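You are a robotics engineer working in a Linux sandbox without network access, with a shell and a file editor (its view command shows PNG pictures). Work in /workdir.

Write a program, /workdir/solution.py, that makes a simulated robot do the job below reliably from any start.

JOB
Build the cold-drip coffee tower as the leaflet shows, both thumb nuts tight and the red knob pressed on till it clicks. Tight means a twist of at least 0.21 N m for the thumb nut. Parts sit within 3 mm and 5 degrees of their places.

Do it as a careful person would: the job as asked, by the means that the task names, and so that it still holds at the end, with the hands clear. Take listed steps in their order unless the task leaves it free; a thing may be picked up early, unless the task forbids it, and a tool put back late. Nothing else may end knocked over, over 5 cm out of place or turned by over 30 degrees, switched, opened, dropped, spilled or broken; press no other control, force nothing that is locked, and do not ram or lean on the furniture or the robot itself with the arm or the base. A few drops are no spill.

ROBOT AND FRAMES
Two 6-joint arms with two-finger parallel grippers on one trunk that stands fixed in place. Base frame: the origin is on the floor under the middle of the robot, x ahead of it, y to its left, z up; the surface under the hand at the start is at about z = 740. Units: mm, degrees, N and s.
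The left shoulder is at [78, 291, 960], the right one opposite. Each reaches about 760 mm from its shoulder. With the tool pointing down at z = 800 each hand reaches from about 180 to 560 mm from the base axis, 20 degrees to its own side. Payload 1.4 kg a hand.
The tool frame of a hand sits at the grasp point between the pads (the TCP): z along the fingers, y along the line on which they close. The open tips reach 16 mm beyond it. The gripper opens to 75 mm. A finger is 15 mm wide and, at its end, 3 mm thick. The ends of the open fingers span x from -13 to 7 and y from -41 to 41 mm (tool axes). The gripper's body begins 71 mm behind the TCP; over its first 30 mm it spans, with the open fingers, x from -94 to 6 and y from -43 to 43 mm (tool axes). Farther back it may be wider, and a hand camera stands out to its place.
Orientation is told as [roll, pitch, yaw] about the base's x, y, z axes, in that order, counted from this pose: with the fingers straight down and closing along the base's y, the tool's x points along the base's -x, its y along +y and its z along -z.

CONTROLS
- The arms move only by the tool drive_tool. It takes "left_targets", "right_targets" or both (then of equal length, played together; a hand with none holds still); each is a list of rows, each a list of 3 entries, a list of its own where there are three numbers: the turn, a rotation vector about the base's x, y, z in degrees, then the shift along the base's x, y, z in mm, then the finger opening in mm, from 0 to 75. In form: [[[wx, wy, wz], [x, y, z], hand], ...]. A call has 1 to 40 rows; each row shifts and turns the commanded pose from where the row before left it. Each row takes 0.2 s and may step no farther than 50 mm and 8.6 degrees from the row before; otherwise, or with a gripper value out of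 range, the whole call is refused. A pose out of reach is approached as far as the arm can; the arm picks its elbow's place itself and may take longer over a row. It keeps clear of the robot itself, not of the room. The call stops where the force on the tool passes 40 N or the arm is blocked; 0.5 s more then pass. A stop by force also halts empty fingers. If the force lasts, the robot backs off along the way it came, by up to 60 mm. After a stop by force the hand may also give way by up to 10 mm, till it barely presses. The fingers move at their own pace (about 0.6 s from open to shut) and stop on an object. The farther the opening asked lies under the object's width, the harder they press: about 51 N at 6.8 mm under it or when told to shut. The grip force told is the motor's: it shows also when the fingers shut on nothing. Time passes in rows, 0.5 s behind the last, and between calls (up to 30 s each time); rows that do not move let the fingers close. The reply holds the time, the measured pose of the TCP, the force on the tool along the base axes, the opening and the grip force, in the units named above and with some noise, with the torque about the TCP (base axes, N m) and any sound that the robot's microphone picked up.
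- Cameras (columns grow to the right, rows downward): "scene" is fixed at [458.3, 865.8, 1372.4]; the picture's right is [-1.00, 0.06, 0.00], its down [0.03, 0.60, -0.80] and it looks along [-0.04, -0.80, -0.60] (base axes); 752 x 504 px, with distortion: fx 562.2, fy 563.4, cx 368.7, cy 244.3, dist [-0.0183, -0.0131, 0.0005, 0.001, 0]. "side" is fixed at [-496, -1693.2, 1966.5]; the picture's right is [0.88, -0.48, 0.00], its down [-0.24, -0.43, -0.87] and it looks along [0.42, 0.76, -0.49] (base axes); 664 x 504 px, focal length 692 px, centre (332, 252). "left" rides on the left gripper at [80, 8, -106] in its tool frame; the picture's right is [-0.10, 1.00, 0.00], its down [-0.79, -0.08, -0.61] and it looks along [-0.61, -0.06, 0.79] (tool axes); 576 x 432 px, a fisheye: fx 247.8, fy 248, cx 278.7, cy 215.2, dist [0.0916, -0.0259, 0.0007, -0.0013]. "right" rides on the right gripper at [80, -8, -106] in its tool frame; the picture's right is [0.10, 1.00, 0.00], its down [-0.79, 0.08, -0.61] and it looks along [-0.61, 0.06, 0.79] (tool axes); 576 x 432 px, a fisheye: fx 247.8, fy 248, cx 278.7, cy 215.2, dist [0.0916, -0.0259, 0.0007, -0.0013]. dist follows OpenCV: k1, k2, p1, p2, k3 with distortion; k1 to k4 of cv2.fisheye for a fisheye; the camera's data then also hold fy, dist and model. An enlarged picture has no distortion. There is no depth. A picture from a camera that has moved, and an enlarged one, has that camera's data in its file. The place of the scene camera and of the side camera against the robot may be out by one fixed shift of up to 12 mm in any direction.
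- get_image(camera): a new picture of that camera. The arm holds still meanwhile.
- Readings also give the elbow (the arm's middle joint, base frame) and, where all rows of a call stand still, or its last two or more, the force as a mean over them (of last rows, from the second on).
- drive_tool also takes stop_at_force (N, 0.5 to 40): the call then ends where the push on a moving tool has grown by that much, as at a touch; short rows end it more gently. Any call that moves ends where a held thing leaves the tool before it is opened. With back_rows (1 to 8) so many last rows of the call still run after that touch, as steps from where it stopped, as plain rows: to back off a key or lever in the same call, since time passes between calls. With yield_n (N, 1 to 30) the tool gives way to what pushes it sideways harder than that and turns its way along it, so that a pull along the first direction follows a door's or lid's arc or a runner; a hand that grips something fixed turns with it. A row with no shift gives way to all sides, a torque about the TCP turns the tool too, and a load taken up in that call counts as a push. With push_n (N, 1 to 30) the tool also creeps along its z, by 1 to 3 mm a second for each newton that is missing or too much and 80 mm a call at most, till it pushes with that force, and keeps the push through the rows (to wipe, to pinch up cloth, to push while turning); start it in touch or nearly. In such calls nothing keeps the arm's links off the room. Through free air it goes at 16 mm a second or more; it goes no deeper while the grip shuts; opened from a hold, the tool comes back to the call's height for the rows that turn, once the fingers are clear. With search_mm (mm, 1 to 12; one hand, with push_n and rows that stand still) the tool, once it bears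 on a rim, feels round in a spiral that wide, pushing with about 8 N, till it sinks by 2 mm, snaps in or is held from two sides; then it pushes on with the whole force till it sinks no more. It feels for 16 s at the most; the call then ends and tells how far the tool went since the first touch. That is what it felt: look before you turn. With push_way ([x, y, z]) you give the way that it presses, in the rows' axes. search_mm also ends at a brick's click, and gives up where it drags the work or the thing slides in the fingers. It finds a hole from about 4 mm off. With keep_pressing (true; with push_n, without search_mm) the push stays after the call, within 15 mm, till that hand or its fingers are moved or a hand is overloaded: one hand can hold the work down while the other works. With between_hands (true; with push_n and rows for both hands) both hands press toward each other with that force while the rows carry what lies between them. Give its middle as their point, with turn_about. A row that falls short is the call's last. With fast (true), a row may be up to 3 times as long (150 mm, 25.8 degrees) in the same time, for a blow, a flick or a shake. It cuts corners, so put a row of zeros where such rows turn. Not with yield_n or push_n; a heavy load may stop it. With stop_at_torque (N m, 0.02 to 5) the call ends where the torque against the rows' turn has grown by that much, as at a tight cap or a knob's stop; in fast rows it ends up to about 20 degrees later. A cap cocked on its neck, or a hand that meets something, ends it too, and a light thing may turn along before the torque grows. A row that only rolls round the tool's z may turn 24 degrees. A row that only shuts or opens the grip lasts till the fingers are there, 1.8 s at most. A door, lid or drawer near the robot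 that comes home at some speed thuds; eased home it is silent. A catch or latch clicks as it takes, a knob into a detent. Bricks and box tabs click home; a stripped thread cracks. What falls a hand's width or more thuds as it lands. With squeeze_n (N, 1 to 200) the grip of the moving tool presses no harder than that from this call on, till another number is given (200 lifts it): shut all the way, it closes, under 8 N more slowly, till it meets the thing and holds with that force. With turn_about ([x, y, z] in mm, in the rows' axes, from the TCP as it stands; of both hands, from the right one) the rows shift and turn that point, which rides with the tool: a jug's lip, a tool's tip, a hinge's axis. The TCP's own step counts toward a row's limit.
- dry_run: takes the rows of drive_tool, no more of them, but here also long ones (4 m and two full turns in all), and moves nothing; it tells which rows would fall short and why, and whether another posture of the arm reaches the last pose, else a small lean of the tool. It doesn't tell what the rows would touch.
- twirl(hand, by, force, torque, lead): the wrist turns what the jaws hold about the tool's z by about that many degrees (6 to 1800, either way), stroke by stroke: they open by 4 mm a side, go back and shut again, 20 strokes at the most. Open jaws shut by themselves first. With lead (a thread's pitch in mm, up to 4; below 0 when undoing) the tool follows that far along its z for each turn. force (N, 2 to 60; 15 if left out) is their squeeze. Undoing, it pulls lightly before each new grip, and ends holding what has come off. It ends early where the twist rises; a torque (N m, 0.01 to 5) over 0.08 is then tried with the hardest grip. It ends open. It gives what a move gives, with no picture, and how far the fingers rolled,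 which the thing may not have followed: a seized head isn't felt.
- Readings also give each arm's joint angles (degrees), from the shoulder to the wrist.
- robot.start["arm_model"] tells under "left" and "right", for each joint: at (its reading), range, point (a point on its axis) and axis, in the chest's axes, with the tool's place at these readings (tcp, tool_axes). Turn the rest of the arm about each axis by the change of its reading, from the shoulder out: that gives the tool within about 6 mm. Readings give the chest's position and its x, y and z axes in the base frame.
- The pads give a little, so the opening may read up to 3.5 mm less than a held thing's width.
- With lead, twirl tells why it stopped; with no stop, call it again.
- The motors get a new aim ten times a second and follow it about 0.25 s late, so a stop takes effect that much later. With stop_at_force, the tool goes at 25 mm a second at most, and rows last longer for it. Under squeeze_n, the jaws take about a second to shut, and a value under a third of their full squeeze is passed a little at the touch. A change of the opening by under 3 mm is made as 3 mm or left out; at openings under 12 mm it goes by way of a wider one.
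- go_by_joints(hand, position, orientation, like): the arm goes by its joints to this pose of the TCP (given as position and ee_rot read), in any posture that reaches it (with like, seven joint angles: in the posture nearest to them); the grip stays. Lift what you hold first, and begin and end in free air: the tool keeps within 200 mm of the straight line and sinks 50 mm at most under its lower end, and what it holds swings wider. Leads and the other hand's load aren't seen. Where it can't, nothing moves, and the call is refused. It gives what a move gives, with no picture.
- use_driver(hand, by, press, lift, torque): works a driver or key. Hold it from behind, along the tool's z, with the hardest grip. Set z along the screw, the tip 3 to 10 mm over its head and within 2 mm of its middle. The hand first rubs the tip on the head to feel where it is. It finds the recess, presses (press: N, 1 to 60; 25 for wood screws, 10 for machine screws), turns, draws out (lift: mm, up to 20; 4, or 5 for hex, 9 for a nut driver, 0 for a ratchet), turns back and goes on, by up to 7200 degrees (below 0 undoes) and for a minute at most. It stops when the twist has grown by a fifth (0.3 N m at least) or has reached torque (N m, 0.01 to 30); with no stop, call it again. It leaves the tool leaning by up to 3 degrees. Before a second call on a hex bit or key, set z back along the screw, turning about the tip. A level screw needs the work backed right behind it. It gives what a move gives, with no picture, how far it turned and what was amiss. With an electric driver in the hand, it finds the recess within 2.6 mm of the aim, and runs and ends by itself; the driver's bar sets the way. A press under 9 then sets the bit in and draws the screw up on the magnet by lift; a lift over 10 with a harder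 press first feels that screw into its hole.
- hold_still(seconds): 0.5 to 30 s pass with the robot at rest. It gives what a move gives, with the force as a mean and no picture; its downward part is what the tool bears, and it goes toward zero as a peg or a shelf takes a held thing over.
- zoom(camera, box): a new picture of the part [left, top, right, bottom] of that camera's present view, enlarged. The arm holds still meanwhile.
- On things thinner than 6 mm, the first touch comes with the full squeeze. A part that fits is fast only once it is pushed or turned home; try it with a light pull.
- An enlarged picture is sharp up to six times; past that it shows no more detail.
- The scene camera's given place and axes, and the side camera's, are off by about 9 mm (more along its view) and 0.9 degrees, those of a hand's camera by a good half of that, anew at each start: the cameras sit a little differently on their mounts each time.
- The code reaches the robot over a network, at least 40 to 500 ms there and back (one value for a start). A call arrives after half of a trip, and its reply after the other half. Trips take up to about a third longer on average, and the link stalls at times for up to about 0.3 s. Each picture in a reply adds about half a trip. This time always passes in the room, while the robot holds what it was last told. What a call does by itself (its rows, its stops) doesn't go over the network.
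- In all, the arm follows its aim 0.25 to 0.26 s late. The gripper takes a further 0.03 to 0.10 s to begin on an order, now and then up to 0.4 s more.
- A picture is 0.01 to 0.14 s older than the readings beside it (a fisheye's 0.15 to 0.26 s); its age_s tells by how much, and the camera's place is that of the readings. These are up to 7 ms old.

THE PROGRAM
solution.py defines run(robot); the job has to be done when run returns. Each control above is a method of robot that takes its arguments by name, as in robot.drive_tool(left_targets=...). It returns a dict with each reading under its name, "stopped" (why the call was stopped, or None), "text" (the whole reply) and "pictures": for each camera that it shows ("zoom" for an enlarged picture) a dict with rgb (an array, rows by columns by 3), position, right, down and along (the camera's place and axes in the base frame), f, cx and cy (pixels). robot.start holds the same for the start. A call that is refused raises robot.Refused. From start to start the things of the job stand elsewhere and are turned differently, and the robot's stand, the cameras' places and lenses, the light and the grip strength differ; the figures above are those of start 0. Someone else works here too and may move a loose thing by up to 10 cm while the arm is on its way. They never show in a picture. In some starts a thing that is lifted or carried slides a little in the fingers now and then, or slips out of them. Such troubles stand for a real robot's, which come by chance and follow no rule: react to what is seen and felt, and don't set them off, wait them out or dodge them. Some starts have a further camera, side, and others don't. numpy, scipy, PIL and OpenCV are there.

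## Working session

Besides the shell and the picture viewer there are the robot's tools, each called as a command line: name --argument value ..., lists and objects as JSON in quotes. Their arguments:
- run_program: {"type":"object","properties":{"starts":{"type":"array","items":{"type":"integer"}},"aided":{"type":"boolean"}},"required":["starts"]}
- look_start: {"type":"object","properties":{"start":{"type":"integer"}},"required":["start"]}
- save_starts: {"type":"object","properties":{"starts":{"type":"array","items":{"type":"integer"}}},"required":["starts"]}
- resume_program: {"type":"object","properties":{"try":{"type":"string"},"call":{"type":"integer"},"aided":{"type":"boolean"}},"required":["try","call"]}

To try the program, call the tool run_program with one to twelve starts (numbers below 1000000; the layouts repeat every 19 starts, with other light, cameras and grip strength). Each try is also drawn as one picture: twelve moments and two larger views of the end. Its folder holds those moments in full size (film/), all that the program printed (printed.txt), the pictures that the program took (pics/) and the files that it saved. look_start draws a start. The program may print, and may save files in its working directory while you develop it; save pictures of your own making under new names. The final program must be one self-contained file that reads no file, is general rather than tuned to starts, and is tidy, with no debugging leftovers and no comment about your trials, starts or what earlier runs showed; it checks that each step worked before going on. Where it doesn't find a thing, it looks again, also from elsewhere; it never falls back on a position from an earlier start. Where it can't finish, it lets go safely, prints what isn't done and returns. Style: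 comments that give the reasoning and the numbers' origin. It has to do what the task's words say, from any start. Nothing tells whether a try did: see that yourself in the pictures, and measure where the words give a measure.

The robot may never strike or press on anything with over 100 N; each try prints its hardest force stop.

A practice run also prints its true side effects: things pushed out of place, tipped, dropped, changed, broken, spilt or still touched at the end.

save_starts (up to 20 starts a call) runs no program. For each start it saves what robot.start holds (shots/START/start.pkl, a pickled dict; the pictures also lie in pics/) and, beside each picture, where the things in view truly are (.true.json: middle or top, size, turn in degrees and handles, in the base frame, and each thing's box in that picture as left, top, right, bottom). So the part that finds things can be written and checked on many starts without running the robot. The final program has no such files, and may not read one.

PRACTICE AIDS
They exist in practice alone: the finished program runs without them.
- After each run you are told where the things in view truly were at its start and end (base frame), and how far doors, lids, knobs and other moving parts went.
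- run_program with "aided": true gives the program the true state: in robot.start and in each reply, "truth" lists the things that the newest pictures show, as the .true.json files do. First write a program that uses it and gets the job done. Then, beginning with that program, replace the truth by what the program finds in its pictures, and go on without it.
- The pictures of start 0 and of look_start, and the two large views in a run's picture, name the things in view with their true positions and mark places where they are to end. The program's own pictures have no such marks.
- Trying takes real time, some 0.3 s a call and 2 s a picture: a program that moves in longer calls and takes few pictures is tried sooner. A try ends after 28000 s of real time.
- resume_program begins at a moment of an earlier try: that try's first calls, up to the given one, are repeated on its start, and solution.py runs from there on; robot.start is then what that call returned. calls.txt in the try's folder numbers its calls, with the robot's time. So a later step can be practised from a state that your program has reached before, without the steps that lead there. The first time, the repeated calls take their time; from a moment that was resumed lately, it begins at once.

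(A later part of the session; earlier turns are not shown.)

```bash
cd /workdir; cat dev/src/40_vision.py dev/src/60_room.py
```

```text
# ---------------------------------------------------------------------------
# Measuring in pictures: a part's edges are drawn where it is expected and
# pulled onto the edges that the picture shows.
# ---------------------------------------------------------------------------

class Lens:
    """Maps points in a camera's axes to the pixels of a fisheye picture or of an enlarged, undistorted one."""

    def __init__(self, picture):
        self.focal = np.array([picture["f"], picture.get("fy", picture["f"])])
        self.centre = np.array([picture["cx"], picture["cy"]])
        self.size = np.array(picture["rgb"].shape[1::-1])
        self.dist = picture["dist"] if picture.get("model") == "fisheye" else None

    def pixels(self, points):
        flat, depth = points[..., :2], points[..., 2:]
        if self.dist is None:
            return self.centre + self.focal * np.clip(flat / np.maximum(depth, 1e-3), -5, 5)
        out = np.linalg.norm(flat, axis=-1, keepdims=True) + 1e-9
        angle = np.minimum(np.arctan2(out, depth), 1.5)
        return self.centre + self.focal * flat / out * angle * np.polyval([*self.dist[::-1], 1], angle ** 2)

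    def shows(self, points, border=4):
        """In the picture, and within the 63 degrees past which a fisheye's image circle darkens."""
        pixels = self.pixels(points)
        return ((pixels > border).all(axis=-1) & (pixels < self.size - 1 - border).all(axis=-1)
                & (points[..., 2] > 0.45 * np.linalg.norm(points, axis=-1)))


def camera_pose(picture):
    return pose(picture["position"], frame(picture["right"], picture["down"], picture["along"]))


class Camera(Frame):
    """A hand's camera. Its mount is off by a good half of a fixed camera's 9 mm and 0.9 degrees."""

    def __init__(self, arm, picture):
        super().__init__(arm.cell.belief)
        self.lens = Lens(picture)
        self.put(arm, inverse(arm.read) @ camera_pose(picture), [4, 4, 4, 0.35, 0.35, 0.35])

    def box(self, points):
        """The square to enlarge so that it holds the points, or None if they are out of view."""
        points = carry(inverse(self.pose()), points)
        pixels = self.lens.pixels(points[self.lens.shows(points)])
        if len(pixels) == 0:
            return None
        # Enlarging more than six times shows no more detail.
        half = np.clip(np.ptp(pixels, axis=0).max() / 2, self.lens.size[0] / 12, self.lens.size[1] / 2 - 1)
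        middle = np.clip((pixels.min(axis=0) + pixels.max(axis=0)) / 2, half, self.lens.size - 1 - half)
        return [int(value) for value in (*(middle - half), *(middle + half))]


def sample(image, pixels, mode=cv2.INTER_LINEAR):
    pixels = pixels.astype(np.float32)
    return cv2.remap(image, pixels[..., 0], pixels[..., 1], mode, borderMode=cv2.BORDER_REPLICATE)


def blurred(image, sigma):
    return cv2.GaussianBlur(image, (0, 0), sigma)


def doubled(normals):
    """Directions at twice their angle, so that light-to-dark and dark-to-light count alike."""
    x, y = normals[..., 0], normals[..., 1]
    return np.stack([x * x - y * y, 2 * x * y], axis=-1)


def edge_field(image, faint):
    """Each pixel's doubled edge normal, of length near 1 where the contrast is well over faint."""
    slopes = np.stack([cv2.Sobel(image, cv2.CV_32F, *order, scale=1 / 8) for order in ((1, 0), (0, 1))], axis=-1)
    field = doubled(slopes).sum(axis=2)
    return field / (np.linalg.norm(field, axis=-1, keepdims=True) + faint ** 2)


class View:
    """One picture and its edges. To spare memory, what else is derived from it is kept for the latest views only."""

    FAINT = 0.035       # change of log colour per pixel that wood grain and noise stay under

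    def __init__(self, camera, picture, reads):
        self.camera, self.lens, self.reads, self.rgb = camera, Lens(picture), reads, picture["rgb"]
        self.field = edge_field(self.image(), self.FAINT)

    @functools.lru_cache(maxsize=2)
    def image(self):
        """The picture as log colour, in which neither exposure nor colour cast changes an edge."""
        return blurred(np.log(self.rgb.astype(np.float32) + 16), 0.8)

    @functools.lru_cache(maxsize=6)
    def softened(self, blur):
        return blurred(self.field, blur)

    def draw(self, T, points, ways):
        """Pixels and normals of edge points, and how the pixels move per mm or degree of the part."""
        pixels = self.lens.pixels(carry(T, points))
        motion = np.stack([self.lens.pixels(carry(T, points + step)) - pixels for step in np.eye(3) * 0.1], 2) * 10
        tangents = np.einsum("nij,nj->ni", motion, ways)
        normals = tangents[:, ::-1] * (1, -1) / (np.linalg.norm(tangents, axis=1, keepdims=True) + 1e-9)
        return pixels, normals, np.dstack([motion, np.radians(np.cross(points[:, None], motion))])

    def agreement(self, pixels, normals, blur):
        """How well edges at these pixels lie along the picture's, to within blur pixels."""
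        field = self.softened(2 ** round(np.log2(max(blur, 1))))
        return np.einsum("...nk,nk->...n", sample(field, pixels), doubled(normals).astype(np.float32))

    def search(self, pixels, normals, motion, cov):
        """The twist that lays the drawn edges best on the picture's.

        Rods and rims have many parallel edges, each a false fit to get stuck on. So twists
        are drawn from all that the covariance allows, and the best breed in ever finer steps.
        """
        chance, root = self.camera.parent.cell.chance, np.linalg.cholesky(cov)
        few = chance.permutation(len(pixels))[:130]
        pixels, normals, motion = pixels[few], normals[few], motion[few] @ root
        across = np.einsum("ni,nij->nj", normals, motion)
        spread = np.percentile(np.linalg.norm(across, axis=1), 85)
        motion = motion.reshape(-1, 6).T.astype(np.float32)
        draws = 1.5 * chance.normal(size=(int(np.clip(300 * spread, 600, 4000)), 6))
        for step in np.geomspace(max(spread / 3, 1.5), 0.7, 4 + int(spread > 10)):
            moved = pixels + (draws.astype(np.float32) @ motion).reshape(len(draws), -1, 2)
            score = np.maximum(self.agreement(moved, normals, step * 0.7), 0).mean(axis=1)
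            order = np.argsort(-score * (1 - 0.004 * (draws ** 2).sum(axis=1)))     # ties go to the nearer one
            best = draws[order[0]]
            scatter = np.linalg.cholesky(np.linalg.inv(2 * np.eye(6) + across.T @ across / len(few) / (step / 2) ** 2))
            draws = draws[order[:40]]
            draws = np.vstack([draws, draws.repeat(25, axis=0) + chance.normal(size=(1000, 6)) @ scatter.T])
        return root @ best

    def nearest_edges(self, pixels, normals, sigma):
        """Along each normal: the offset to the picture's edge, and how sure that match is (0 to 1)."""
        offsets = np.arange(-int(2.5 * sigma) - 2.5, int(2.5 * sigma) + 2.6, 0.5)
        lines = pixels[:, None] + offsets[:, None] * normals[:, None]
        aside = (normals[:, ::-1] * (1, -1))[:, None]
        profile = np.mean([sample(self.image(), lines + k * aside, cv2.INTER_CUBIC) for k in (-1.5, 0, 1.5)], axis=0)
        contrast = np.linalg.norm(profile[:, 2:] - profile[:, :-2], axis=2)
        before, here, after = contrast[:, :-2], contrast[:, 1:-1], contrast[:, 2:]
        peak = (here > before) & (here >= after)
        offsets = offsets[2:-2] + peak * 0.25 * (before - after) / np.minimum(before + after - 2 * here, -1e-6)
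        parallel = (sample(self.field, lines[:, 2:-2]) * doubled(normals)[:, None]).sum(axis=2)
        weights = peak * np.maximum(parallel, 0) * np.exp(-0.5 * (offsets / sigma) ** 2)
        total = weights.sum(axis=1)
        return (weights * offsets).sum(axis=1) / (total + 1e-9), np.minimum(total / 0.5, 1)

    def fit(self, T, cov, points, ways):
        """Fit a part that is expected at T (camera axes) with the given covariance.

        Returns what the picture tells about the part's twist from T, as information matrix
        and pull; then the fit's quality and surprise.
        """
        cov = cov + 1e-6 * np.eye(6)
        prior = np.linalg.inv(cov)
        pixels, normals, motion = self.draw(T, points, ways)
        twist = self.search(pixels, normals, motion, cov)
        # Sizes are known to about 0.15 mm and edges to 0.3 px. These errors are shared by
        # neighbouring points, so all points together count as no more than 16.
        noise = np.hypot(0.3, 0.15 * self.lens.focal[0] / np.linalg.norm(carry(T, points), axis=1).mean())
        share = min(16 / len(points), 0.2)
        # Growing the part by 0.1 mm is a seventh unknown: it keeps size from passing for distance.
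        outward = points - points.mean(axis=0)
        outward *= 0.1 / np.sqrt((outward ** 2).sum(axis=1).mean())
        for sigma in np.geomspace(max(3 * noise, 2.5), max(noise, 0.8), 5):
            pixels, normals, motion = self.draw(nudged(T, twist), points, ways)
            slopes = np.einsum("ni,nij->nj", normals, motion)
            offsets, sure = self.nearest_edges(pixels, normals, sigma)
            weights = sure * share / noise ** 2
            growth = (slopes[:, :3] * outward).sum(axis=1)
            mixed = slopes.T @ (weights * growth)
            weighted = slopes.T * weights - np.outer(mixed, weights * growth) / (1 + weights @ growth ** 2)
            information, pull = weighted @ slopes, weighted @ (offsets + slopes @ twist)
            twist = np.linalg.solve(information + prior, pull)
        return information, pull, sure.mean(), np.sqrt(twist @ prior @ twist)


# A measurement of a pose. Quality is the share of the drawn edges that found an edge, surprise
# how many standard deviations it lies from the expected pose, share how much of it is in view, and
# count how many edge points that makes.
Fit = collections.namedtuple("Fit", "information pull quality surprise slopes share count")


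# ---------------------------------------------------------------------------
# Keeping clear. The controller guards only the robot itself, so every move is
# checked against the things on the table.
# ---------------------------------------------------------------------------

class Room:
    """What one arm has to keep clear of, as things stand now."""

    def __init__(self, arm, ignore=(), alone=False):
        self.arm, cell = arm, arm.cell
        self.hulls = cell.fixtures
        things = [body for body in cell.things() if body not in ignore and body.parent is not arm]
        balls = [body.balls() for body in things] + [np.array([(0, 0, 0, 0)])]
        if not alone:
            balls.append(cell.other(arm).balls())
        self.balls = np.vstack(balls)

    def clearance(self, T, opening=None, load=None):
        """The least gap between the arm at T and anything else; load gives balls in tool axes."""
        opening = self.arm.opening if opening is None else opening
        links = self.arm.chain.balls(self.arm.chain.angles(T)[0])
        near = carry_balls(inverse(T), np.vstack([self.balls, links[:4]]))
        near = near[np.linalg.norm(near[:, :3] - (0, 0, -50), axis=1) < 220 + near[:, 3]]
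        gaps = [hand_gap(opening, near), ball_gap(links[2:], self.balls)]
        own = hand_balls(opening)
        if load is not None:
            gaps.append(ball_gap(load, near))
            own = np.vstack([own, load])
        own = np.vstack([carry_balls(T, own), links[5:]])
        gaps += [(hull.distance(own[:, :3]) - own[:, 3]).min() for hull in self.hulls]
        return min(*gaps, (own[:, 2] - own[:, 3]).min() - TABLE)

    def rate(self, poses, opening=None, load=None):
        """The least clearance over these poses, or minus infinity if the arm cannot reach one."""
        if any(self.arm.leeway(self.arm.solve(T)) < 4 for T in poses):
            return -np.inf
        return min(self.clearance(T, opening, load) for T in poses)

    def route(self, goal, margin):
        """Joint angles from here to the goal's, found on a road map that is checked only where used."""
        arm = self.arm
        load = arm.held.balls(arm.held.relative()) if arm.held else None
        ends = np.array([arm.angles, goal])
        weight = np.array([6, 5, 5, 4, 3, 2])       # about the mm that a degree of each joint moves the hand

        def spare(angles):
            """Clearance beyond what is asked, which is less than the margin only near a tight end."""
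            away = np.maximum(np.linalg.norm((ends - angles) * weight, axis=1) - 100, 0)
            asked = np.min(tight + 0.2 * away, initial=margin)
            return self.clearance(arm.tool(angles), load=load) - asked

        def free(a, b):
            count = int(np.linalg.norm((b - a) * weight) / (0.8 * margin)) + 2
            return all(spare(angles) > 0 for angles in chance.permutation(np.linspace(a, b, count)))

        tight = np.array([self.clearance(arm.tool(angles), load=load) - 1.5 for angles in ends])
        chance = arm.cell.chance
        nodes, checked = list(ends), {}
        lifts = [arm.solve(shifted(T, way * length)) for T in map(arm.tool, ends)
                 for way in (np.array([0, 0, 1]), -T[:3, 2]) for length in (40, 90, 160, 230)]
        for count in (0, 0, 60, 200):
            guesses = [ends[0] + chance.random() * (ends[1] - ends[0]) + chance.normal((0, -12, 0, 0, 0, 0), 20)
                       for _ in range(count)] or lifts * bool(checked)
            nodes += [angles for angles in guesses if arm.leeway(angles) > 4 and spare(angles) > 0]
            cost = cdist(np.array(nodes) * weight, np.array(nodes) * weight) + 40
            for _ in range(80):
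                for (i, j), passable in checked.items():
                    cost[i, j] = cost[j, i] = cost[i, j] if passable else np.inf
                length, before = dijkstra(cost, indices=1, return_predecessors=True)
                if np.isinf(length[0]):
                    break
                way = [0]
                while way[-1] != 1:
                    way.append(before[way[-1]])
                for i, j in itertools.pairwise(way):
                    if (i, j) not in checked:
                        checked[i, j] = free(nodes[i], nodes[j])
                    if not checked[i, j]:
                        break
                else:
                    return [nodes[i] for i in way]
        return None


def ball_gap(these, those):
    return (cdist(these[:, :3], those[:, :3]) - these[:, 3:] - those[:, 3]).min(initial=60)


# ---------------------------------------------------------------------------
# The robot as a whole
# ---------------------------------------------------------------------------

class Cell:
    """The robot with its cameras, and what is known of the things round it."""

    def __init__(self, robot):
        self.robot, self.belief = robot, Belief()
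        self.arms = [Arm(self, "left"), Arm(self, "right")]
        self.bounds = self.site = None
        self.sounds, self.chance = [], np.random.default_rng(0)
        self.bodies = {name: Body(self.belief, name) for name in ("leaflet", "rack", "base", *STEPS)}
        # The robot's platform, mast and arm columns, with most of the 20 mm that its controller keeps from them.
        self.fixtures = [Hull(rectangle(-120, 177, -450, 450, 760, 870)), Hull(rectangle(-100, 0, -50, 50, 850, 1600))]
        self.fixtures += [Hull(np.vstack([ring(65, z) for z in (850, 1020)]) + (60, y, 0)) for y in (-300, 300)]

    def other(self, arm):
        return self.arms[arm is self.arms[0]]

    def things(self):
        """The bodies whose place is known."""
        return [body for body in self.bodies.values() if not body.lost]

    def rename(self, body, name):
        """Swap the names of two equal parts."""
        twin = self.bodies[name]
        twin.name, body.name = body.name, name
        self.bodies.update({twin.name: twin, name: body})

    def tower(self):
        """The base and the parts that are on it."""
        return [body for body in self.things() if body.root() is self.bodies["base"]]

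    def on_top(self, points, margin=0):
        """Which points (x, y) lie on this job's part of the work top, by a margin."""
        near, foot, right, left = self.bounds
        x, y = points[..., 0], points[..., 1]
        far = np.where(y > left - 520 + margin, foot + 195, foot)
        return np.min([x - near, far - x, y - right, left - y], axis=0) > margin

    def call(self, control, **arguments):
        try:
            reply = getattr(self.robot, control)(**arguments)
        except self.robot.Refused as refusal:
            raise Trouble(f"{control} was refused: {refusal}") from refusal
        self.sounds.append(str(reply.get("heard", "")))
        return reply

    def drive(self, paths, rest=2, **options):
        """Take arms along lists of read poses. The wrist needs two still rows to come to rest."""
        count = max(map(len, paths.values())) + rest
        for first in range(0, count, 40):
            steps = range(first, min(first + 40, count))
            targets = {arm.side + "_targets": arm.rows([path[min(i, len(path) - 1)] for i in steps])
                       for arm, path in paths.items()}
            reply = self.call("drive_tool", **targets, **options)
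            for arm in self.arms:
                arm.note(reply)
            if reply["stopped"]:
                for arm in paths:
                    arm.trust()
                break
        for arm in self.arms:
            if arm.held and not arm.holds():
                body, arm.held = arm.held, None
                log('SLIP', body.name, body.pose()[:3, 3], arm.width)
                body.lose()
                raise Trouble(f"the {body.kind} slipped out of the fingers")
        return reply

    def travel(self, arm, T, margin=18):
        """Take the arm to T round everything in the way. Returns False if there is no such way.

        The tool trails its aim and cuts corners by about a third of a row, so rows are twice the margin.
        """
        route = Room(arm).route(arm.solve(T), margin)
        if route is None:
            return False
        arm.trust()
        path, last = [arm.aim], arm.chain.tool(route[-1])
        for a, b in itertools.pairwise(route):
            fine = [arm.chain.tool(angles) for angles in np.linspace(a, b, int(np.abs(b - a).max()) + 2)]
            for here, following in itertools.pairwise(fine):
                # Rows are short near both ends, where things are close and the tool must not swing out.
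                pace = np.clip(min(gap(end, following)[0] for end in (path[0], last)) / 100, 0.35, 1)
                if (np.array(gap(path[-1], following)) > (min(36 * pace, 2 * margin), min(7.5, margin / 2))).any():
                    path.append(here)
            path.append(fine[-1])
        reply = self.drive({arm: path[1:]}, rest=3)
        if reply["stopped"]:
            raise Trouble(f"the {arm.side} arm was stopped on its way: {reply['stopped']}")
        return True

    def picture(self, arm, box=None):
        """A new view by the arm's camera: its whole picture, or a part of it enlarged."""
        if box is None:
            picture = self.call("get_image", camera=arm.side)["pictures"][arm.side]
        else:
            picture = self.call("zoom", camera=arm.side, box=box)["pictures"]["zoom"]
        arm.note_pose(camera_pose(picture) @ inverse(arm.camera.rest))
        return View(arm.camera, picture, {each: each.read for each in self.arms})

    def closeup(self, arm, points):
        box = arm.camera.box(points)
        return self.picture(arm, box) if box else None

    def recall(self, reads):
        """Think of the arms as standing where they did for an earlier view."""
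        for arm, read in reads.items():
            arm.note_pose(read)

    def hidden(self, points, eye, owner, but=None, fingers=True):
        """Which points something hides from the owner's camera. Solids are swollen, as their places are unsure."""
        solids = [(body.shape, body.pose(), 0.8) for body in self.things() if body is not but
                  and balls_hide(np.r_[body.middle(), body.shape.extent][None], points, eye).any()]
        solids.append((self.fixtures[0], np.eye(4), -10))
        hidden = np.zeros(len(points), bool)
        for arm in self.arms:
            T, foreign = arm.pose(), arm is not owner
            if (foreign or fingers) and balls_hide(np.r_[carry(T, (-20, 0, -80)), 150][None], points, eye).any():
                solids += [(hull, T @ pose((0, y, 0)), 1 + 2 * foreign) for hull, y in hand_solids(arm.width, foreign)]
            if foreign:
                hidden |= balls_hide(arm.chain.balls(arm.chain.angles(T)[0]), points, eye)
        for solid, T, swell in solids:
            back = inverse(T)
            hidden |= solid.hides(carry(back, points), carry(back, eye), swell)
        return hidden

    def compare(self, view, body, riders=()):
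        """Fit the body in the view, as one piece with its riders. Returns None if too little can show there."""
        def seen(mean):
            return inverse(view.camera.pose(mean)) @ body.pose(mean)

        self.recall(view.reads)
        T, owner, eye = seen(self.belief.mean), view.camera.parent, view.camera.pose()[:3, 3]
        nearest = min(np.linalg.norm(carry(T, point)) for point in ((0, 0, 0), (0, 0, body.shape.height)))
        step = np.clip(5 * nearest / view.lens.focal[0], 1, 4)      # points about 5 pixels apart
        edges = []
        for part in (body, *riders):
            points, ways = part.shape.edges(carry(inverse(part.pose()), eye), step)
            rest = inverse(body.pose()) @ part.pose()
            keep = view.lens.shows(carry(T @ rest, points))
            if keep.any() and part is not owner.fingers:
                keep[keep] = ~self.hidden(carry(part.pose(), points[keep]), eye, owner, part)
            edges.append((carry(rest, points), ways @ rest[:3, :3].T, keep))
        points, ways, keep = map(np.concatenate, zip(*edges))
        if keep.sum() < 15:
            return None
        slopes = self.belief.slopes(seen, np.union1d(view.camera.slots(), body.slots()))
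        fit = view.fit(T, slopes @ self.belief.cov @ slopes.T, points[keep], ways[keep])
        return Fit(*fit, slopes, keep.mean(), keep.sum())

    def measure(self, view, body, least=0.6, most=5.0, riders=()):
        """Let the belief take the body's fit in the view, if that is good and credible. Returns its quality, or 0."""
        fit = self.compare(view, body, riders) if view else None
        if fit is None or fit.quality < least or fit.surprise > most:
            return 0
        self.belief.update(fit.slopes, fit.information, fit.pull)
        return fit.quality

    def remeasure(self, view, body, doubts, least, riders=()):
        """Measure a thing that may be well off its place, under one doubt after another. Returns whether it was seen.

        A true fit mostly has a quality over 0.75, so the search goes on till then, and the best fit is kept.
        A wide search also finds false fits more easily, so each further doubt has to earn 0.05 more.
        """
        belief = self.belief
        start = belief.mean.copy()
        best = (least, start, belief.cov.copy())
        for level, doubt in enumerate(doubts):
            doubt()
            wide = belief.cov.copy()
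            quality = self.measure(view, body, 0.3, riders=riders)
            if quality and level:       # the edges were drawn for the old place, so a second fit is truer
                belief.cov = wide.copy()
                quality = self.measure(view, body, 0.3, riders=riders)
            if quality - 0.05 * level > best[0]:
                best = (quality - 0.05 * level, belief.mean, belief.cov)
            belief.mean, belief.cov = start.copy(), wide
            if quality > 0.75:
                break
        belief.mean, belief.cov = best[1:]
        return best[0] > least


def balls_hide(balls, points, eye):
    way = eye - points
    toward = balls[:, None, :3] - points
    share = np.clip((toward * way).sum(axis=2) / (way * way).sum(axis=1), 0, 1)
    return (np.linalg.norm(toward - share[..., None] * way, axis=2) < balls[:, 3:]).any(axis=0)
```

```bash
cd /workdir; cat dev/hooks.py; cat dev/q16.py; grep -n "class Body" -A95 dev/src/30_chain.py dev/src/20_shapes.py dev/src/50_arm.py dev/src/10_geometry.py| cut -d- -f3- | head -130
```

```text
"""dev-only instrumentation"""
import lib, pickle, os, time, json, builtins
from lib import *
np.set_printoptions(precision=2,suppress=True,linewidth=200)
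G=dict(n=0,calls=0,t=0,truth=None,views=[],save=True,t0=time.time(),raw=False)
class Wrap:
    def __init__(s,robot): s._r=robot; s.start=robot.start; s.Refused=robot.Refused; G['truth']=robot.start.get('truth')
    def __getattr__(s,k):
        f=getattr(s._r,k)
        def g(**kw):
            r=f(**kw); G['calls']+=1; G['t']=r.get('t',G['t']); G['last']=r
            if r.get('truth'): G['truth']=r['truth']
            if r.get('stopped'): log('STOPPED',k,r['stopped'])
            for key in r:
                if 'sound' in key or 'hear' in key:
                    if r[key]: log('SOUND',key,r[key])
            if 'short' in r.get('text','') and k=='drive_tool': log('SHORT',r['text'][-300:])
            return r
        return g
def log(*a):
    with open("log.txt","a") as f: builtins.print(f"[{G['calls']} t{G['t']:.0f} r{time.time()-G['t0']:.0f}]",*a,file=f)
lib.log=log; lib.G=G
_vi=View.__init__
def vi(s,camera,picture,reads):
    _vi(s,camera,picture,reads); flush(); s.picture=picture; G['n']+=1; s.n=G['n']; s.marks=[]; s.notes=[]; G['view']=s; s.call=G['calls']
View.__init__=vi
def flush():
    v=G.pop('view',None)
    if v is None or not G['save']: return
    os.makedirs('v',exist_ok=True)
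    im=(255*(v.picture['rgb']/255.)**.7).astype(np.uint8)
    for px,col in v.marks:
        for u,c in zip(px,col):
            if np.abs(u).max()<3000: cv2.circle(im,(int(u[0]*8),int(u[1]*8)),6,c,-1,cv2.LINE_AA,3)
    if v.camera.parent: im=im[::-1,::-1].copy()
    for i,t in enumerate([f'{v.n} c{v.call} {v.camera.parent.side}']+v.notes): cv2.putText(im,t,(4,16+16*i),0,.5,(255,255,0),1,cv2.LINE_AA)
    cv2.imwrite(f'v/{v.n:03d}.jpg',im[:,:,::-1],[1,88])
    if G['raw'] and hasattr(v,'snap'): pickle.dump(dict(picture=v.picture,**v.snap),open(f'v/{v.n:03d}.pkl','wb'))
def snap(v,cell):
    v.snap=dict(camera=v.camera.parent.side,pose=v.camera.pose(),mount=v.camera.relative(),rest=v.camera.rest,truth=G['truth'],
            bodies={n:b.pose() for n,b in cell.bodies.items() if not b.lost},arms={a.side:(a.pose(),a.read,a.width) for a in cell.arms},tag=G.get('tag'))
_fit=View.fit
def fit(s,T,cov,points,ways,*a,**k):
    f=_fit(s,T,cov,points,ways,*a,**k)
    tw=np.linalg.solve(f[0]+np.linalg.inv(cov+1e-6*np.eye(6)),f[1])
    px,n,sl=s.draw(nudged(T,tw),points,ways); off,sure=s.nearest_edges(px,n,1.)
    s.marks.append((px,[(0,255,0) if w>.5 else (255,0,255) for w in sure])); G['tw']=tw; G['np']=len(points); G['rms']=np.sqrt((sure*off**2).sum()/(sure.sum()+1e-6)); G['fit']=f
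    return f
View.fit=fit
_m=Cell.measure
def measure(s,view,body,*a,**k):
    G['cell']=s; G['fit']=None
    r=_m(s,view,body,*a,**k)
    f=G['fit']
    if view and G['raw']: snap(view,s)
    if f is not None:
        t=f"{getattr(body,'name','fingers')} {'ok' if r else 'BAD'} q{f[2]:.2f} s{f[3]:.1f} n{G['np']} d{G['tw'][:3].round(1)} {G['tw'][3:].round(1)}"
        view.notes.append(t)
        if G.get('verbose',1): log('  v',view.n,view.camera.parent.side[0].upper(),t)
    return r
Cell.measure=measure
NAMES={'dripper base':'base','long spacer':'long','short spacer':'short','walnut shelf':'shelf','coffee carafe':'carafe','filter cup':'cup','mesh filter':'mesh','shower disc':'disc','seat collar':'collar','water reservoir':'reservoir','valve rod':'valve','reservoir lid':'lid','thumb nut':'nut','red knob':'knob'}
def truth_bodies(truth):
    out={}
    for t in truth:
        k=NAMES.get(t['name'])
        if k is None: continue
        n=k if k not in('long','short','shelf','nut') else f"{k} {1+sum(x.split()[0]==k for x in out)}"
        out[n]=t
    return out
def put_truth(cell,only=None,sig=1.0):
    for n,t in truth_bodies(G['truth']).items():
        if only and n not in only: continue
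        b=cell.bodies[n]; c=t['centre']; z=TABLE+(10 if b.kind in('long','short','valve') else 0)
        b.put(None,upright(c[0],c[1],t['yaw'],z),[sig,sig,.2,.1,.1,sig])
def truth_errors(cell,truth):
    """per body: distance to nearest truth of its kind after a best rigid alignment"""
    P=[];Q=[];N=[]
    for b in cell.things():
        c=[t for t in truth if NAMES.get(t['name'])==b.kind]
        if c:
            p=b.middle(); t=min(c,key=lambda t:np.linalg.norm(p-t['centre'])); P.append(p[:2]);Q.append(t['centre'][:2]);N.append(b.name)
    P,Q=np.array(P),np.array(Q,float); k=np.linalg.norm(P-Q,axis=1)<35
    a,b=P[k]-P[k].mean(0),Q[k]-Q[k].mean(0); th=np.degrees(np.arctan2((a[:,0]*b[:,1]-a[:,1]*b[:,0]).sum(),(a*b).sum()))
    E=np.linalg.norm((P-P[k].mean(0))@rot((0,0,th))[:2,:2].T+Q[k].mean(0)-Q,axis=1)
    return f'shift{(Q[k]-P[k]).mean(0).round(1)} turn{th:.1f} '+' '.join(f'{n}:{e:.1f}' for n,e in zip(N,E))
def tinfo(kind):
    return [(t['centre'],t['yaw'],t['tilt']) for t in (G['truth'] or []) if NAMES.get(t['name'])==kind]
def checkpoint(cell,tag,extra=None):
    if tag in('seek','examine'):
        if not G['save']: return
        extra=(*extra,G['truth'])
    flush(); os.makedirs('cp',exist_ok=True); r=cell.robot; cell.robot=None
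    try: pickle.dump((cell,tag,extra,G['calls'],G['n']),open(f"cp/{G['calls']:04d}.{tag if tag in('seek','examine') else 'pkl'}",'wb'))
    finally: cell.robot=r
    if tag not in('seek','examine'): log('CP',tag)
lib.checkpoint=checkpoint
def resume(robot,path):
    cell,tag,extra,G['calls'],G['n']=pickle.load(open(path,'rb')); cell.robot=robot; G['cell']=cell
    for b in cell.bodies.values(): b.shape=SHAPES[b.kind]
    return cell,tag,extra
def dev_steps(cell,names,tries=1):
    import traceback
    for name in names:
        for i in range(tries):
            checkpoint(cell,name)
            try:
                if name=='base':
                    if not at_site(cell): move_base(cell)
                else: mount(cell,name)
                log('DONE',name,cell.bodies[name].middle(),'truth',tinfo(name.split()[0]),'base',tinfo('base')); break
            except Trouble as e:
                log('TROUBLE',name,e)
                if i==tries-1 or any(a.held for a in cell.arms): checkpoint(cell,'trouble'); return

def dev_run(robot,raw=False,cpfile=None,steps=None):
    """the real run(), with truth in the log"""
    robot=Wrap(robot); G['verbose']=0; G['raw']=raw
    _log=log
    def lg(*a):
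        if a and a[0] in('DONE','SLIP','TROUBLE','found'):
            k=str(a[1]).split()[0]; a=a+('truth',tinfo(k),'base',tinfo('base'))
            G['verbose']=1
        _log(*a)
        if a and a[0]=='DONE' and G.get('truth') and G.get('cell'):
            c=G['cell']; off=[]
            for b in c.things():
                t=[x for x in G['truth'] if NAMES.get(x['name'])==b.kind]
                if t and b.kind!='nut':
                    d=min(np.linalg.norm(b.middle()-x['centre']) for x in t)
                    if d>25: off.append((b.name,round(d)))
            tl=[(x['name'],x['tilt']) for x in G['truth'] if x['tilt']>3]
            if off or tl: _log('STALE',off,tl)
    lib.log=lg
    try:
        if cpfile:
            cell,tag,_=resume(robot,cpfile); G['verbose']=1; names=list(STEPS)
            for n in (steps or names[names.index(tag):]): carry_out(cell,n); lg('DONE',n)
        else: lib.run(robot)
    finally:
        flush(); import resource; u=resource.getrusage(0); _log('USAGE cpu',round(u.ru_utime+u.ru_stime),'MB',u.ru_maxrss//1024)

_survey=lib.survey
def survey(cell):
    """dev: at most three surveys at once, for the memory's sake"""
    import fcntl,gc,ctypes,select
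    while True:
        for i in range(3):
            f=open(f'/tmp/survey{i}.lock','w')
            try: fcntl.flock(f,fcntl.LOCK_EX|fcntl.LOCK_NB); break
            except OSError: f.close(); f=None
        if f: break
        select.select([],[],[],2)
    try: _survey(cell)
    finally:
        flush(); gc.collect(); ctypes.CDLL('libc.so.6').malloc_trim(0); f.close()
lib.survey=survey
from c0 import *
import time
for f in sys.argv[1:]:
    cell,tag,extra=resume(None,f)
    truth=extra[-1]; body=extra[0]; print([(t['centre'],t['tilt']) for t in truth if NAMES.get(t['name'])==body.kind])
    if tag=='seek':
        body,view,centre,_=extra
        t=time.time(); blank_known(cell,view); s=sightings(cell,body,view,centre,130,3)
        print(f[-9:],centre,[(round(float(sc),2),round(lean_of(T)),carry(T,(0,0,body.shape.height/2)).round()) for sc,T in s[:4]],round(time.time()-t,1))
    else:
        body,views,centre,_=extra
        if len(sys.argv)==2: centre=np.array([t['centre'] for t in truth if NAMES.get(t['name'])==body.kind][0],float)+(8,-6,0)
        for view in views:
            cell.recall(view.reads)
            for sc,T in sightings(cell,body,view,centre,30,1.5):
                suppose(body,T,2.5); fits=[cell.compare(v,body) for v in views]
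                print(round(float(sc),2),round(lean_of(T)),carry(T,(0,0,body.shape.height/2)).round(),[fit and (round(float(fit.quality),2),int(fit.count),round(float(fit.share),1),round(float(fit.surprise),1)) for fit in fits])
dev/src/30_chain.py:125:class Body(Frame):
    """A thing that rests on the table (no parent), in a hand or on the tower."""

    def __init__(self, belief, name):
        super().__init__(belief)
        self.name, self.kind = name, name.split()[0]
        self.shape, self.rest, self.lost = SHAPES[self.kind], upright(450, 0), True

    def put(self, parent, rest, sigma):
        super().put(parent, rest, sigma)
        self.lost = False

    def lose(self):
        """The thing is no longer where it was; that place is kept only as the first one to look at."""
        self.put(None, self.pose(), np.zeros(6))
        self.lost = True

    def root(self):
        """What the thing ultimately rides on: a thing that rests on the table (itself, maybe), or an arm."""
        return self.parent.root() if isinstance(self.parent, Body) else self.parent or self

    def fallen(self):
        return self.parent is None and lean_of(self.pose()) > 45

    def footing(self):
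        """The level frame on which the thing rests. Its x runs along a lying thing."""
        T = self.pose()
        if not self.fallen():
            return T
        R = rot((0, 0, np.degrees(np.arctan2(T[1, 2], T[0, 2]))))
        return pose(T[:3, 3] - R @ self.shape.resting(lean_of(T))[:3, 3], R)

    def balls(self, T=None):
        return carry_balls(self.pose() if T is None else T, self.shape.balls)

    def middle(self):
        return carry(self.pose(), (0, 0, self.shape.height / 2))

    def distance(self, points):
        """How far points of the table (x, y) lie outside its footprint."""
        if self.shape.slab:
            return slab_distance(self.shape.slab, self.pose(), points)
        length = self.shape.height * np.sin(np.radians(lean_of(self.pose())))
        return slab_distance((length, 0), self.footing(), points) - self.shape.radius

    def doubt(self, shift, turn, rise=0.0, tip=0.0):
        """The thing may have slid or turned on what it rests on; or it may rest higher, or tipped."""
        spread = np.kron(np.eye(2), self.pose()[:3, :3].T) * (shift, shift, rise, tip, tip, turn)
        self.belief.cov[np.ix_(self.slot, self.slot)] += spread @ spread.T

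    def doubt_grip(self, shift, turn):
        """The thing may have slid in the plane of the pads that hold it, or swung between them."""
        hand = inverse(self.relative())
        along, across, deep = hand[:3, :3].T
        swing = np.r_[np.cross(carry(hand, self.parent.grip.pad), np.radians(across)), across]
        for twist in (np.r_[shift * along, 0, 0, 0], np.r_[shift * deep, 0, 0, 0], turn * swing):
            self.belief.cov[np.ix_(self.slot, self.slot)] += np.outer(twist, twist)

    def bounds(self, margin):
        """Points round the thing, for a camera to frame."""
        heights = (-margin, self.shape.height + margin)
        if self.shape.slab:
            x, y = np.divide(self.shape.slab[:2], 2) + margin
            return carry(self.pose(), rectangle(-x, x, -y, y, *heights))
        return carry(self.pose(), np.vstack([ring(self.shape.radius + margin, z) for z in heights]))
```

```bash
cd /workdir; sed -n 1,75p dev/src/45_search.py; cat dev/src/65_survey.py | sed -n 95,170p; nproc; free -g; df -h /workdir | tail -1
```

```text
# ---------------------------------------------------------------------------
# Finding things: pictures are laid flat on level planes, where a standing
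# part shows as circles of known size and height round a known colour.
# ---------------------------------------------------------------------------

# Per kind: circles (radius, height); rings on which its colour is sampled; that colour as log
# brightness, red over green and green over blue, each against the wooden top; and its spread.
SIGNS = {
    "base": ([(32.5, 20), (29.6, 20)], [(24, 18), (42, 18)], (0.2, -0.16, -0.2), (0.3, 0.08, 0.1)),
    "shelf": ([(19.7, 12)], [(24, 12)], (-0.43, 0.05, -0.08), (0.25, 0.08, 0.1)),
    "long": ([(9, 110)], [(2, 42), (2, 78)], (-0.88, -0.14, -0.24), (0.3, 0.1, 0.12)),
    "short": ([(9, 80)], [(2, 28), (2, 64)], (-0.62, 0.17, 0.8), (0.35, 0.12, 0.3)),
    "carafe": ([(28.1, 39), (28.1, 57.5), (27, 74)], [(28, 50)], (-0.08, -0.04, -0.03), (0.25, 0.07, 0.08)),
    "cup": ([(28.4, 54), (28.4, 64)], [(28, 58)], (-0.2, 0.18, -0.11), (0.3, 0.17, 0.08)),
    "reservoir": ([(28.4, 64), (28.4, 76)], [(28, 70)], (-0.15, -0.23, -0.36), (0.3, 0.13, 0.18)),
    "mesh": ([(24, 3), (20, 3), (6.3, 28)], [(15, 3)], (-0.2, -0.18, -0.24), (0.25, 0.08, 0.1)),
    "disc": ([(27.5, 16), (3.5, 16)], [(23, 16), (7, 16)], (0.03, -0.14, -0.19), (0.3, 0.08, 0.1)),
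    "collar": ([(27.5, 16), (15.5, 16)], [(22, 16)], (0.28, -0.15, -0.18), (0.3, 0.08, 0.1)),
    "lid": ([(27.5, 16), (5.3, 16)], [(22, 16), (12, 16)], (-0.57, -0.19, -0.23), (0.25, 0.08, 0.1)),
    "nut": ([(14, 12), (4.5, 12)], [(10, 12)], (-0.25, 0.05, 0.5), (0.35, 0.08, 0.2)),
    "knob": ([(12, 12)], [(7, 12)], (-0.35, 0.55, -0.25), (0.3, 0.25, 0.12)),
    "valve": ([], [(1, 40), (1, 80)], (-0.15, -0.17, -0.22), (0.35, 0.1, 0.12)),
}
WHITE = ((0.25, -0.16, -0.2), (0.3, 0.08, 0.1))


def tint(colour):
    return np.stack([colour.mean(axis=-1), colour[..., 0] - colour[..., 1], colour[..., 1] - colour[..., 2]], axis=-1)


def wood_tint(view):
    """The tint of the top, which is the one large warm area; or None if it hardly shows."""
    tints = tint(view.image()[::6, ::6]).reshape(-1, 3)
    wood = tints[np.abs(tints[:, 1] + tints[:, 2] - 0.55) < 0.27]
    return np.median(wood, axis=0) if len(wood) > 50 else None


def likeness(tints, expected, spread):
    return np.exp(-0.5 * (((tints - expected) / spread) ** 2).mean(axis=-1))


class Search:
    """Scores from 0 to 1, over a grid on the table, for kinds of part standing there."""

    STEP = 1.5

    def __init__(self, kinds, x0=140, x1=780, y0=-660, y1=660):
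        self.grid = np.stack(np.meshgrid(np.arange(x0, x1, self.STEP), np.arange(y0, y1, self.STEP)), axis=-1)
        # Per kind, over the views: the best score, the sum of scores and their number.
        self.tallies = {kind: np.zeros((3, *self.grid.shape[:2]), np.float16) for kind in (*kinds, "paper")}
        self.views = []

    def kernel(self, radius):
        """A soft ring that sums to one, and the doubled normals on it."""
        line = np.arange(-int(radius / self.STEP) - 2, int(radius / self.STEP) + 3) * self.STEP
        offsets = np.stack(np.meshgrid(line, line), axis=-1)
        distance = np.linalg.norm(offsets, axis=-1, keepdims=True) + 1e-9
        weights = np.exp(-0.5 * ((distance[..., 0] - radius) / 0.8) ** 2)
        return weights / weights.sum(), doubled(offsets / distance)

    def add(self, view):
        back = inverse(view.camera.pose())
        self.views.append((view, back))
        coarse = carry(back, np.pad(self.grid[::16, ::16], ((0, 0), (0, 0), (0, 1)), constant_values=TABLE))
        rows, columns = np.nonzero(view.lens.shows(coarse) & (np.linalg.norm(coarse, axis=-1) < 700))
        wood = wood_tint(view)
        if len(rows) == 0 or wood is None:
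            return
        window = tuple(slice(max(16 * index.min() - 32, 0), 16 * index.max() + 32) for index in (rows, columns))
        table = carry(back, np.pad(self.grid[window], ((0, 0), (0, 0), (0, 1)), constant_values=TABLE))
        table, up = table.astype(np.float32), back[:3, 2].astype(np.float32)

        @functools.cache
        def level(z):
            image = sample(view.image(), view.lens.pixels(table + z * up))
    body.put(None, T, ON_TABLE * 5)
    return True


def identify_rack(cell, search, views, allowed):
    """Put the rack, and what stands on it, at the first of a few candidates where the spacers fit."""
    rack, parts = cell.bodies["rack"], [cell.bodies[name] for name in RACK_SLOTS]
    for _ in range(3):
        _, x, y, yaw = search.rack(allowed)
        rack.put(None, upright(x, y, yaw), ON_TABLE * (4, 4, 1, 1, 1, 2))
        for body in parts:
            body.put(rack, pose((RACK_SLOTS[body.name], 0, 10)), ON_TABLE * 0.7)
        log('rack', x, y, yaw, [round(credit(cell, body, views), 2) for body in parts])
        if np.mean([credit(cell, body, views) for body in parts]) > 0.5:
            return
        allowed = allowed & (rack.distance(search.grid) > 0)
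    raise Trouble("the rack with the spacers is not in sight")


def furnish(cell, foot, left):
    """Place the leaflet by the x of its foot and the y of its left end, and with it the room.

    The leaflet stands 400 mm from the top's front edge and 200 mm from the wall. The top ends
    520 mm to its left, and another job's kit and leaflet begin 70 mm to its right.
    """
    cell.bodies["leaflet"].put(None, upright(foot, left - 210), ON_TABLE * (5, 5, 1, 1, 1, 0.5))
    top_x, top_z = foot + LEAFLET_TOP[0], TABLE + LEAFLET_TOP[1]
    cell.fixtures += [Hull([(x, y, z) for y in (-900, left + 4) for x, z in
                            ((foot - 4, TABLE), (top_x - 4, top_z + 4), (foot + 200, top_z), (foot + 200, TABLE))]),
                      Hull(rectangle(foot + 195, foot + 300, -900, 900, TABLE, 1600)),
                      Hull(rectangle(foot - 400, foot, -900, left - 510, TABLE, TABLE + 90))]
    cell.bounds = (foot - 400, foot, left - 470, left + 520)
    # An upright hand reaches a rod's top only within 370 mm of its arm's swivel, so the tower
    # is built near the robot and across it, with the base 12 mm or more inside the front edge.
    cell.site = upright(max(298, foot - 400 + 62), 0, 90)


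def find_all(cell, views):
    search = Search([kind for kind in SIGNS if kind not in ("base", "valve")])
    for view in views:
        cell.recall(view.reads)
        search.add(view)
    furnish(cell, *search.leaflet())
    allowed = cell.on_top(search.grid)
    identify_rack(cell, search, views, allowed)
    # The boldest kinds come first, so that faint ones need not be told from them.
    for name in ("knob", "nut 1", "nut 2", "collar", "lid", "disc", "shelf 1", "shelf 2", "mesh",
                 "reservoir", "cup", "carafe"):
        identify(cell, cell.bodies[name], search, views, allowed)
    for view in views:
        for body in cell.things():
            if body.kind not in ("leaflet", "rack", "valve"):
                cell.measure(view, body, least=0.65, most=4)


def survey(cell):
    """Calibrate, and find the things on the top. A part that is not found stays without a place."""
    # The hands rise from their start just over the rods. Two openings tell how far the camera is from the fingers.
    for opening in (30, OPEN):
        for arm in cell.arms:
            arm.opening = opening
        cell.drive({arm: between(arm.aim, pose((*arm.aim[:2, 3], 1050), attitude(0, 18)), 20, 6)
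                    for arm in cell.arms}, rest=4)
        for arm in cell.arms:
            calibrate_fingers(cell, arm)
    wholes, enlarged = tour(cell)
    reads = {arm: arm.read for arm in cell.arms}
    calibrate_arms(cell, wholes)
    del wholes
    find_all(cell, enlarged)
    cell.recall(reads)
2
               total        used        free      shared  buff/cache   available
Mem:               3           0           3           0           0           3
Swap:              0           0           0
/dev/vda        252G   29G   53G  36% /
```

```bash
cd /workdir; python3 - <<'E'
import cv2,numpy as np
ims=[cv2.imread(f'runs/044_start{s}/film.png')[:600] for s in (1001,1004)]
cv2.imwrite('pics/m1.png',np.vstack(ims))
E
python3 - <<'E'
import glob,json,numpy as np
# stretches in which single pictures alternate with arm moves and long thinking (searches)
for d in sorted(glob.glob('/workdir/runs/044_*')):
    L=[l.split() for l in open(d+'/calls.txt') if l[0].isdigit()]
    t=np.array([float(l[1]) for l in L]); k=[l[3] for l in L]
    dt=np.diff(t,prepend=0)
    slow=[(int(L[i][0]),round(dt[i])) for i in range(45,len(L)) if dt[i]>11.5 and k[i-1]=='zoom']
    print(d[-4:],len(slow),slow[:40])
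E
```

```text
1000 0 []
1001 1 [(727, 14)]
1002 0 []
1003 1 [(862, 12)]
1004 0 []
1005 0 []
1006 0 []
1007 5 [(275, 12), (347, 12), (358, 13), (363, 12), (404, 12)]
1008 0 []
1009 1 [(1088, 12)]
```

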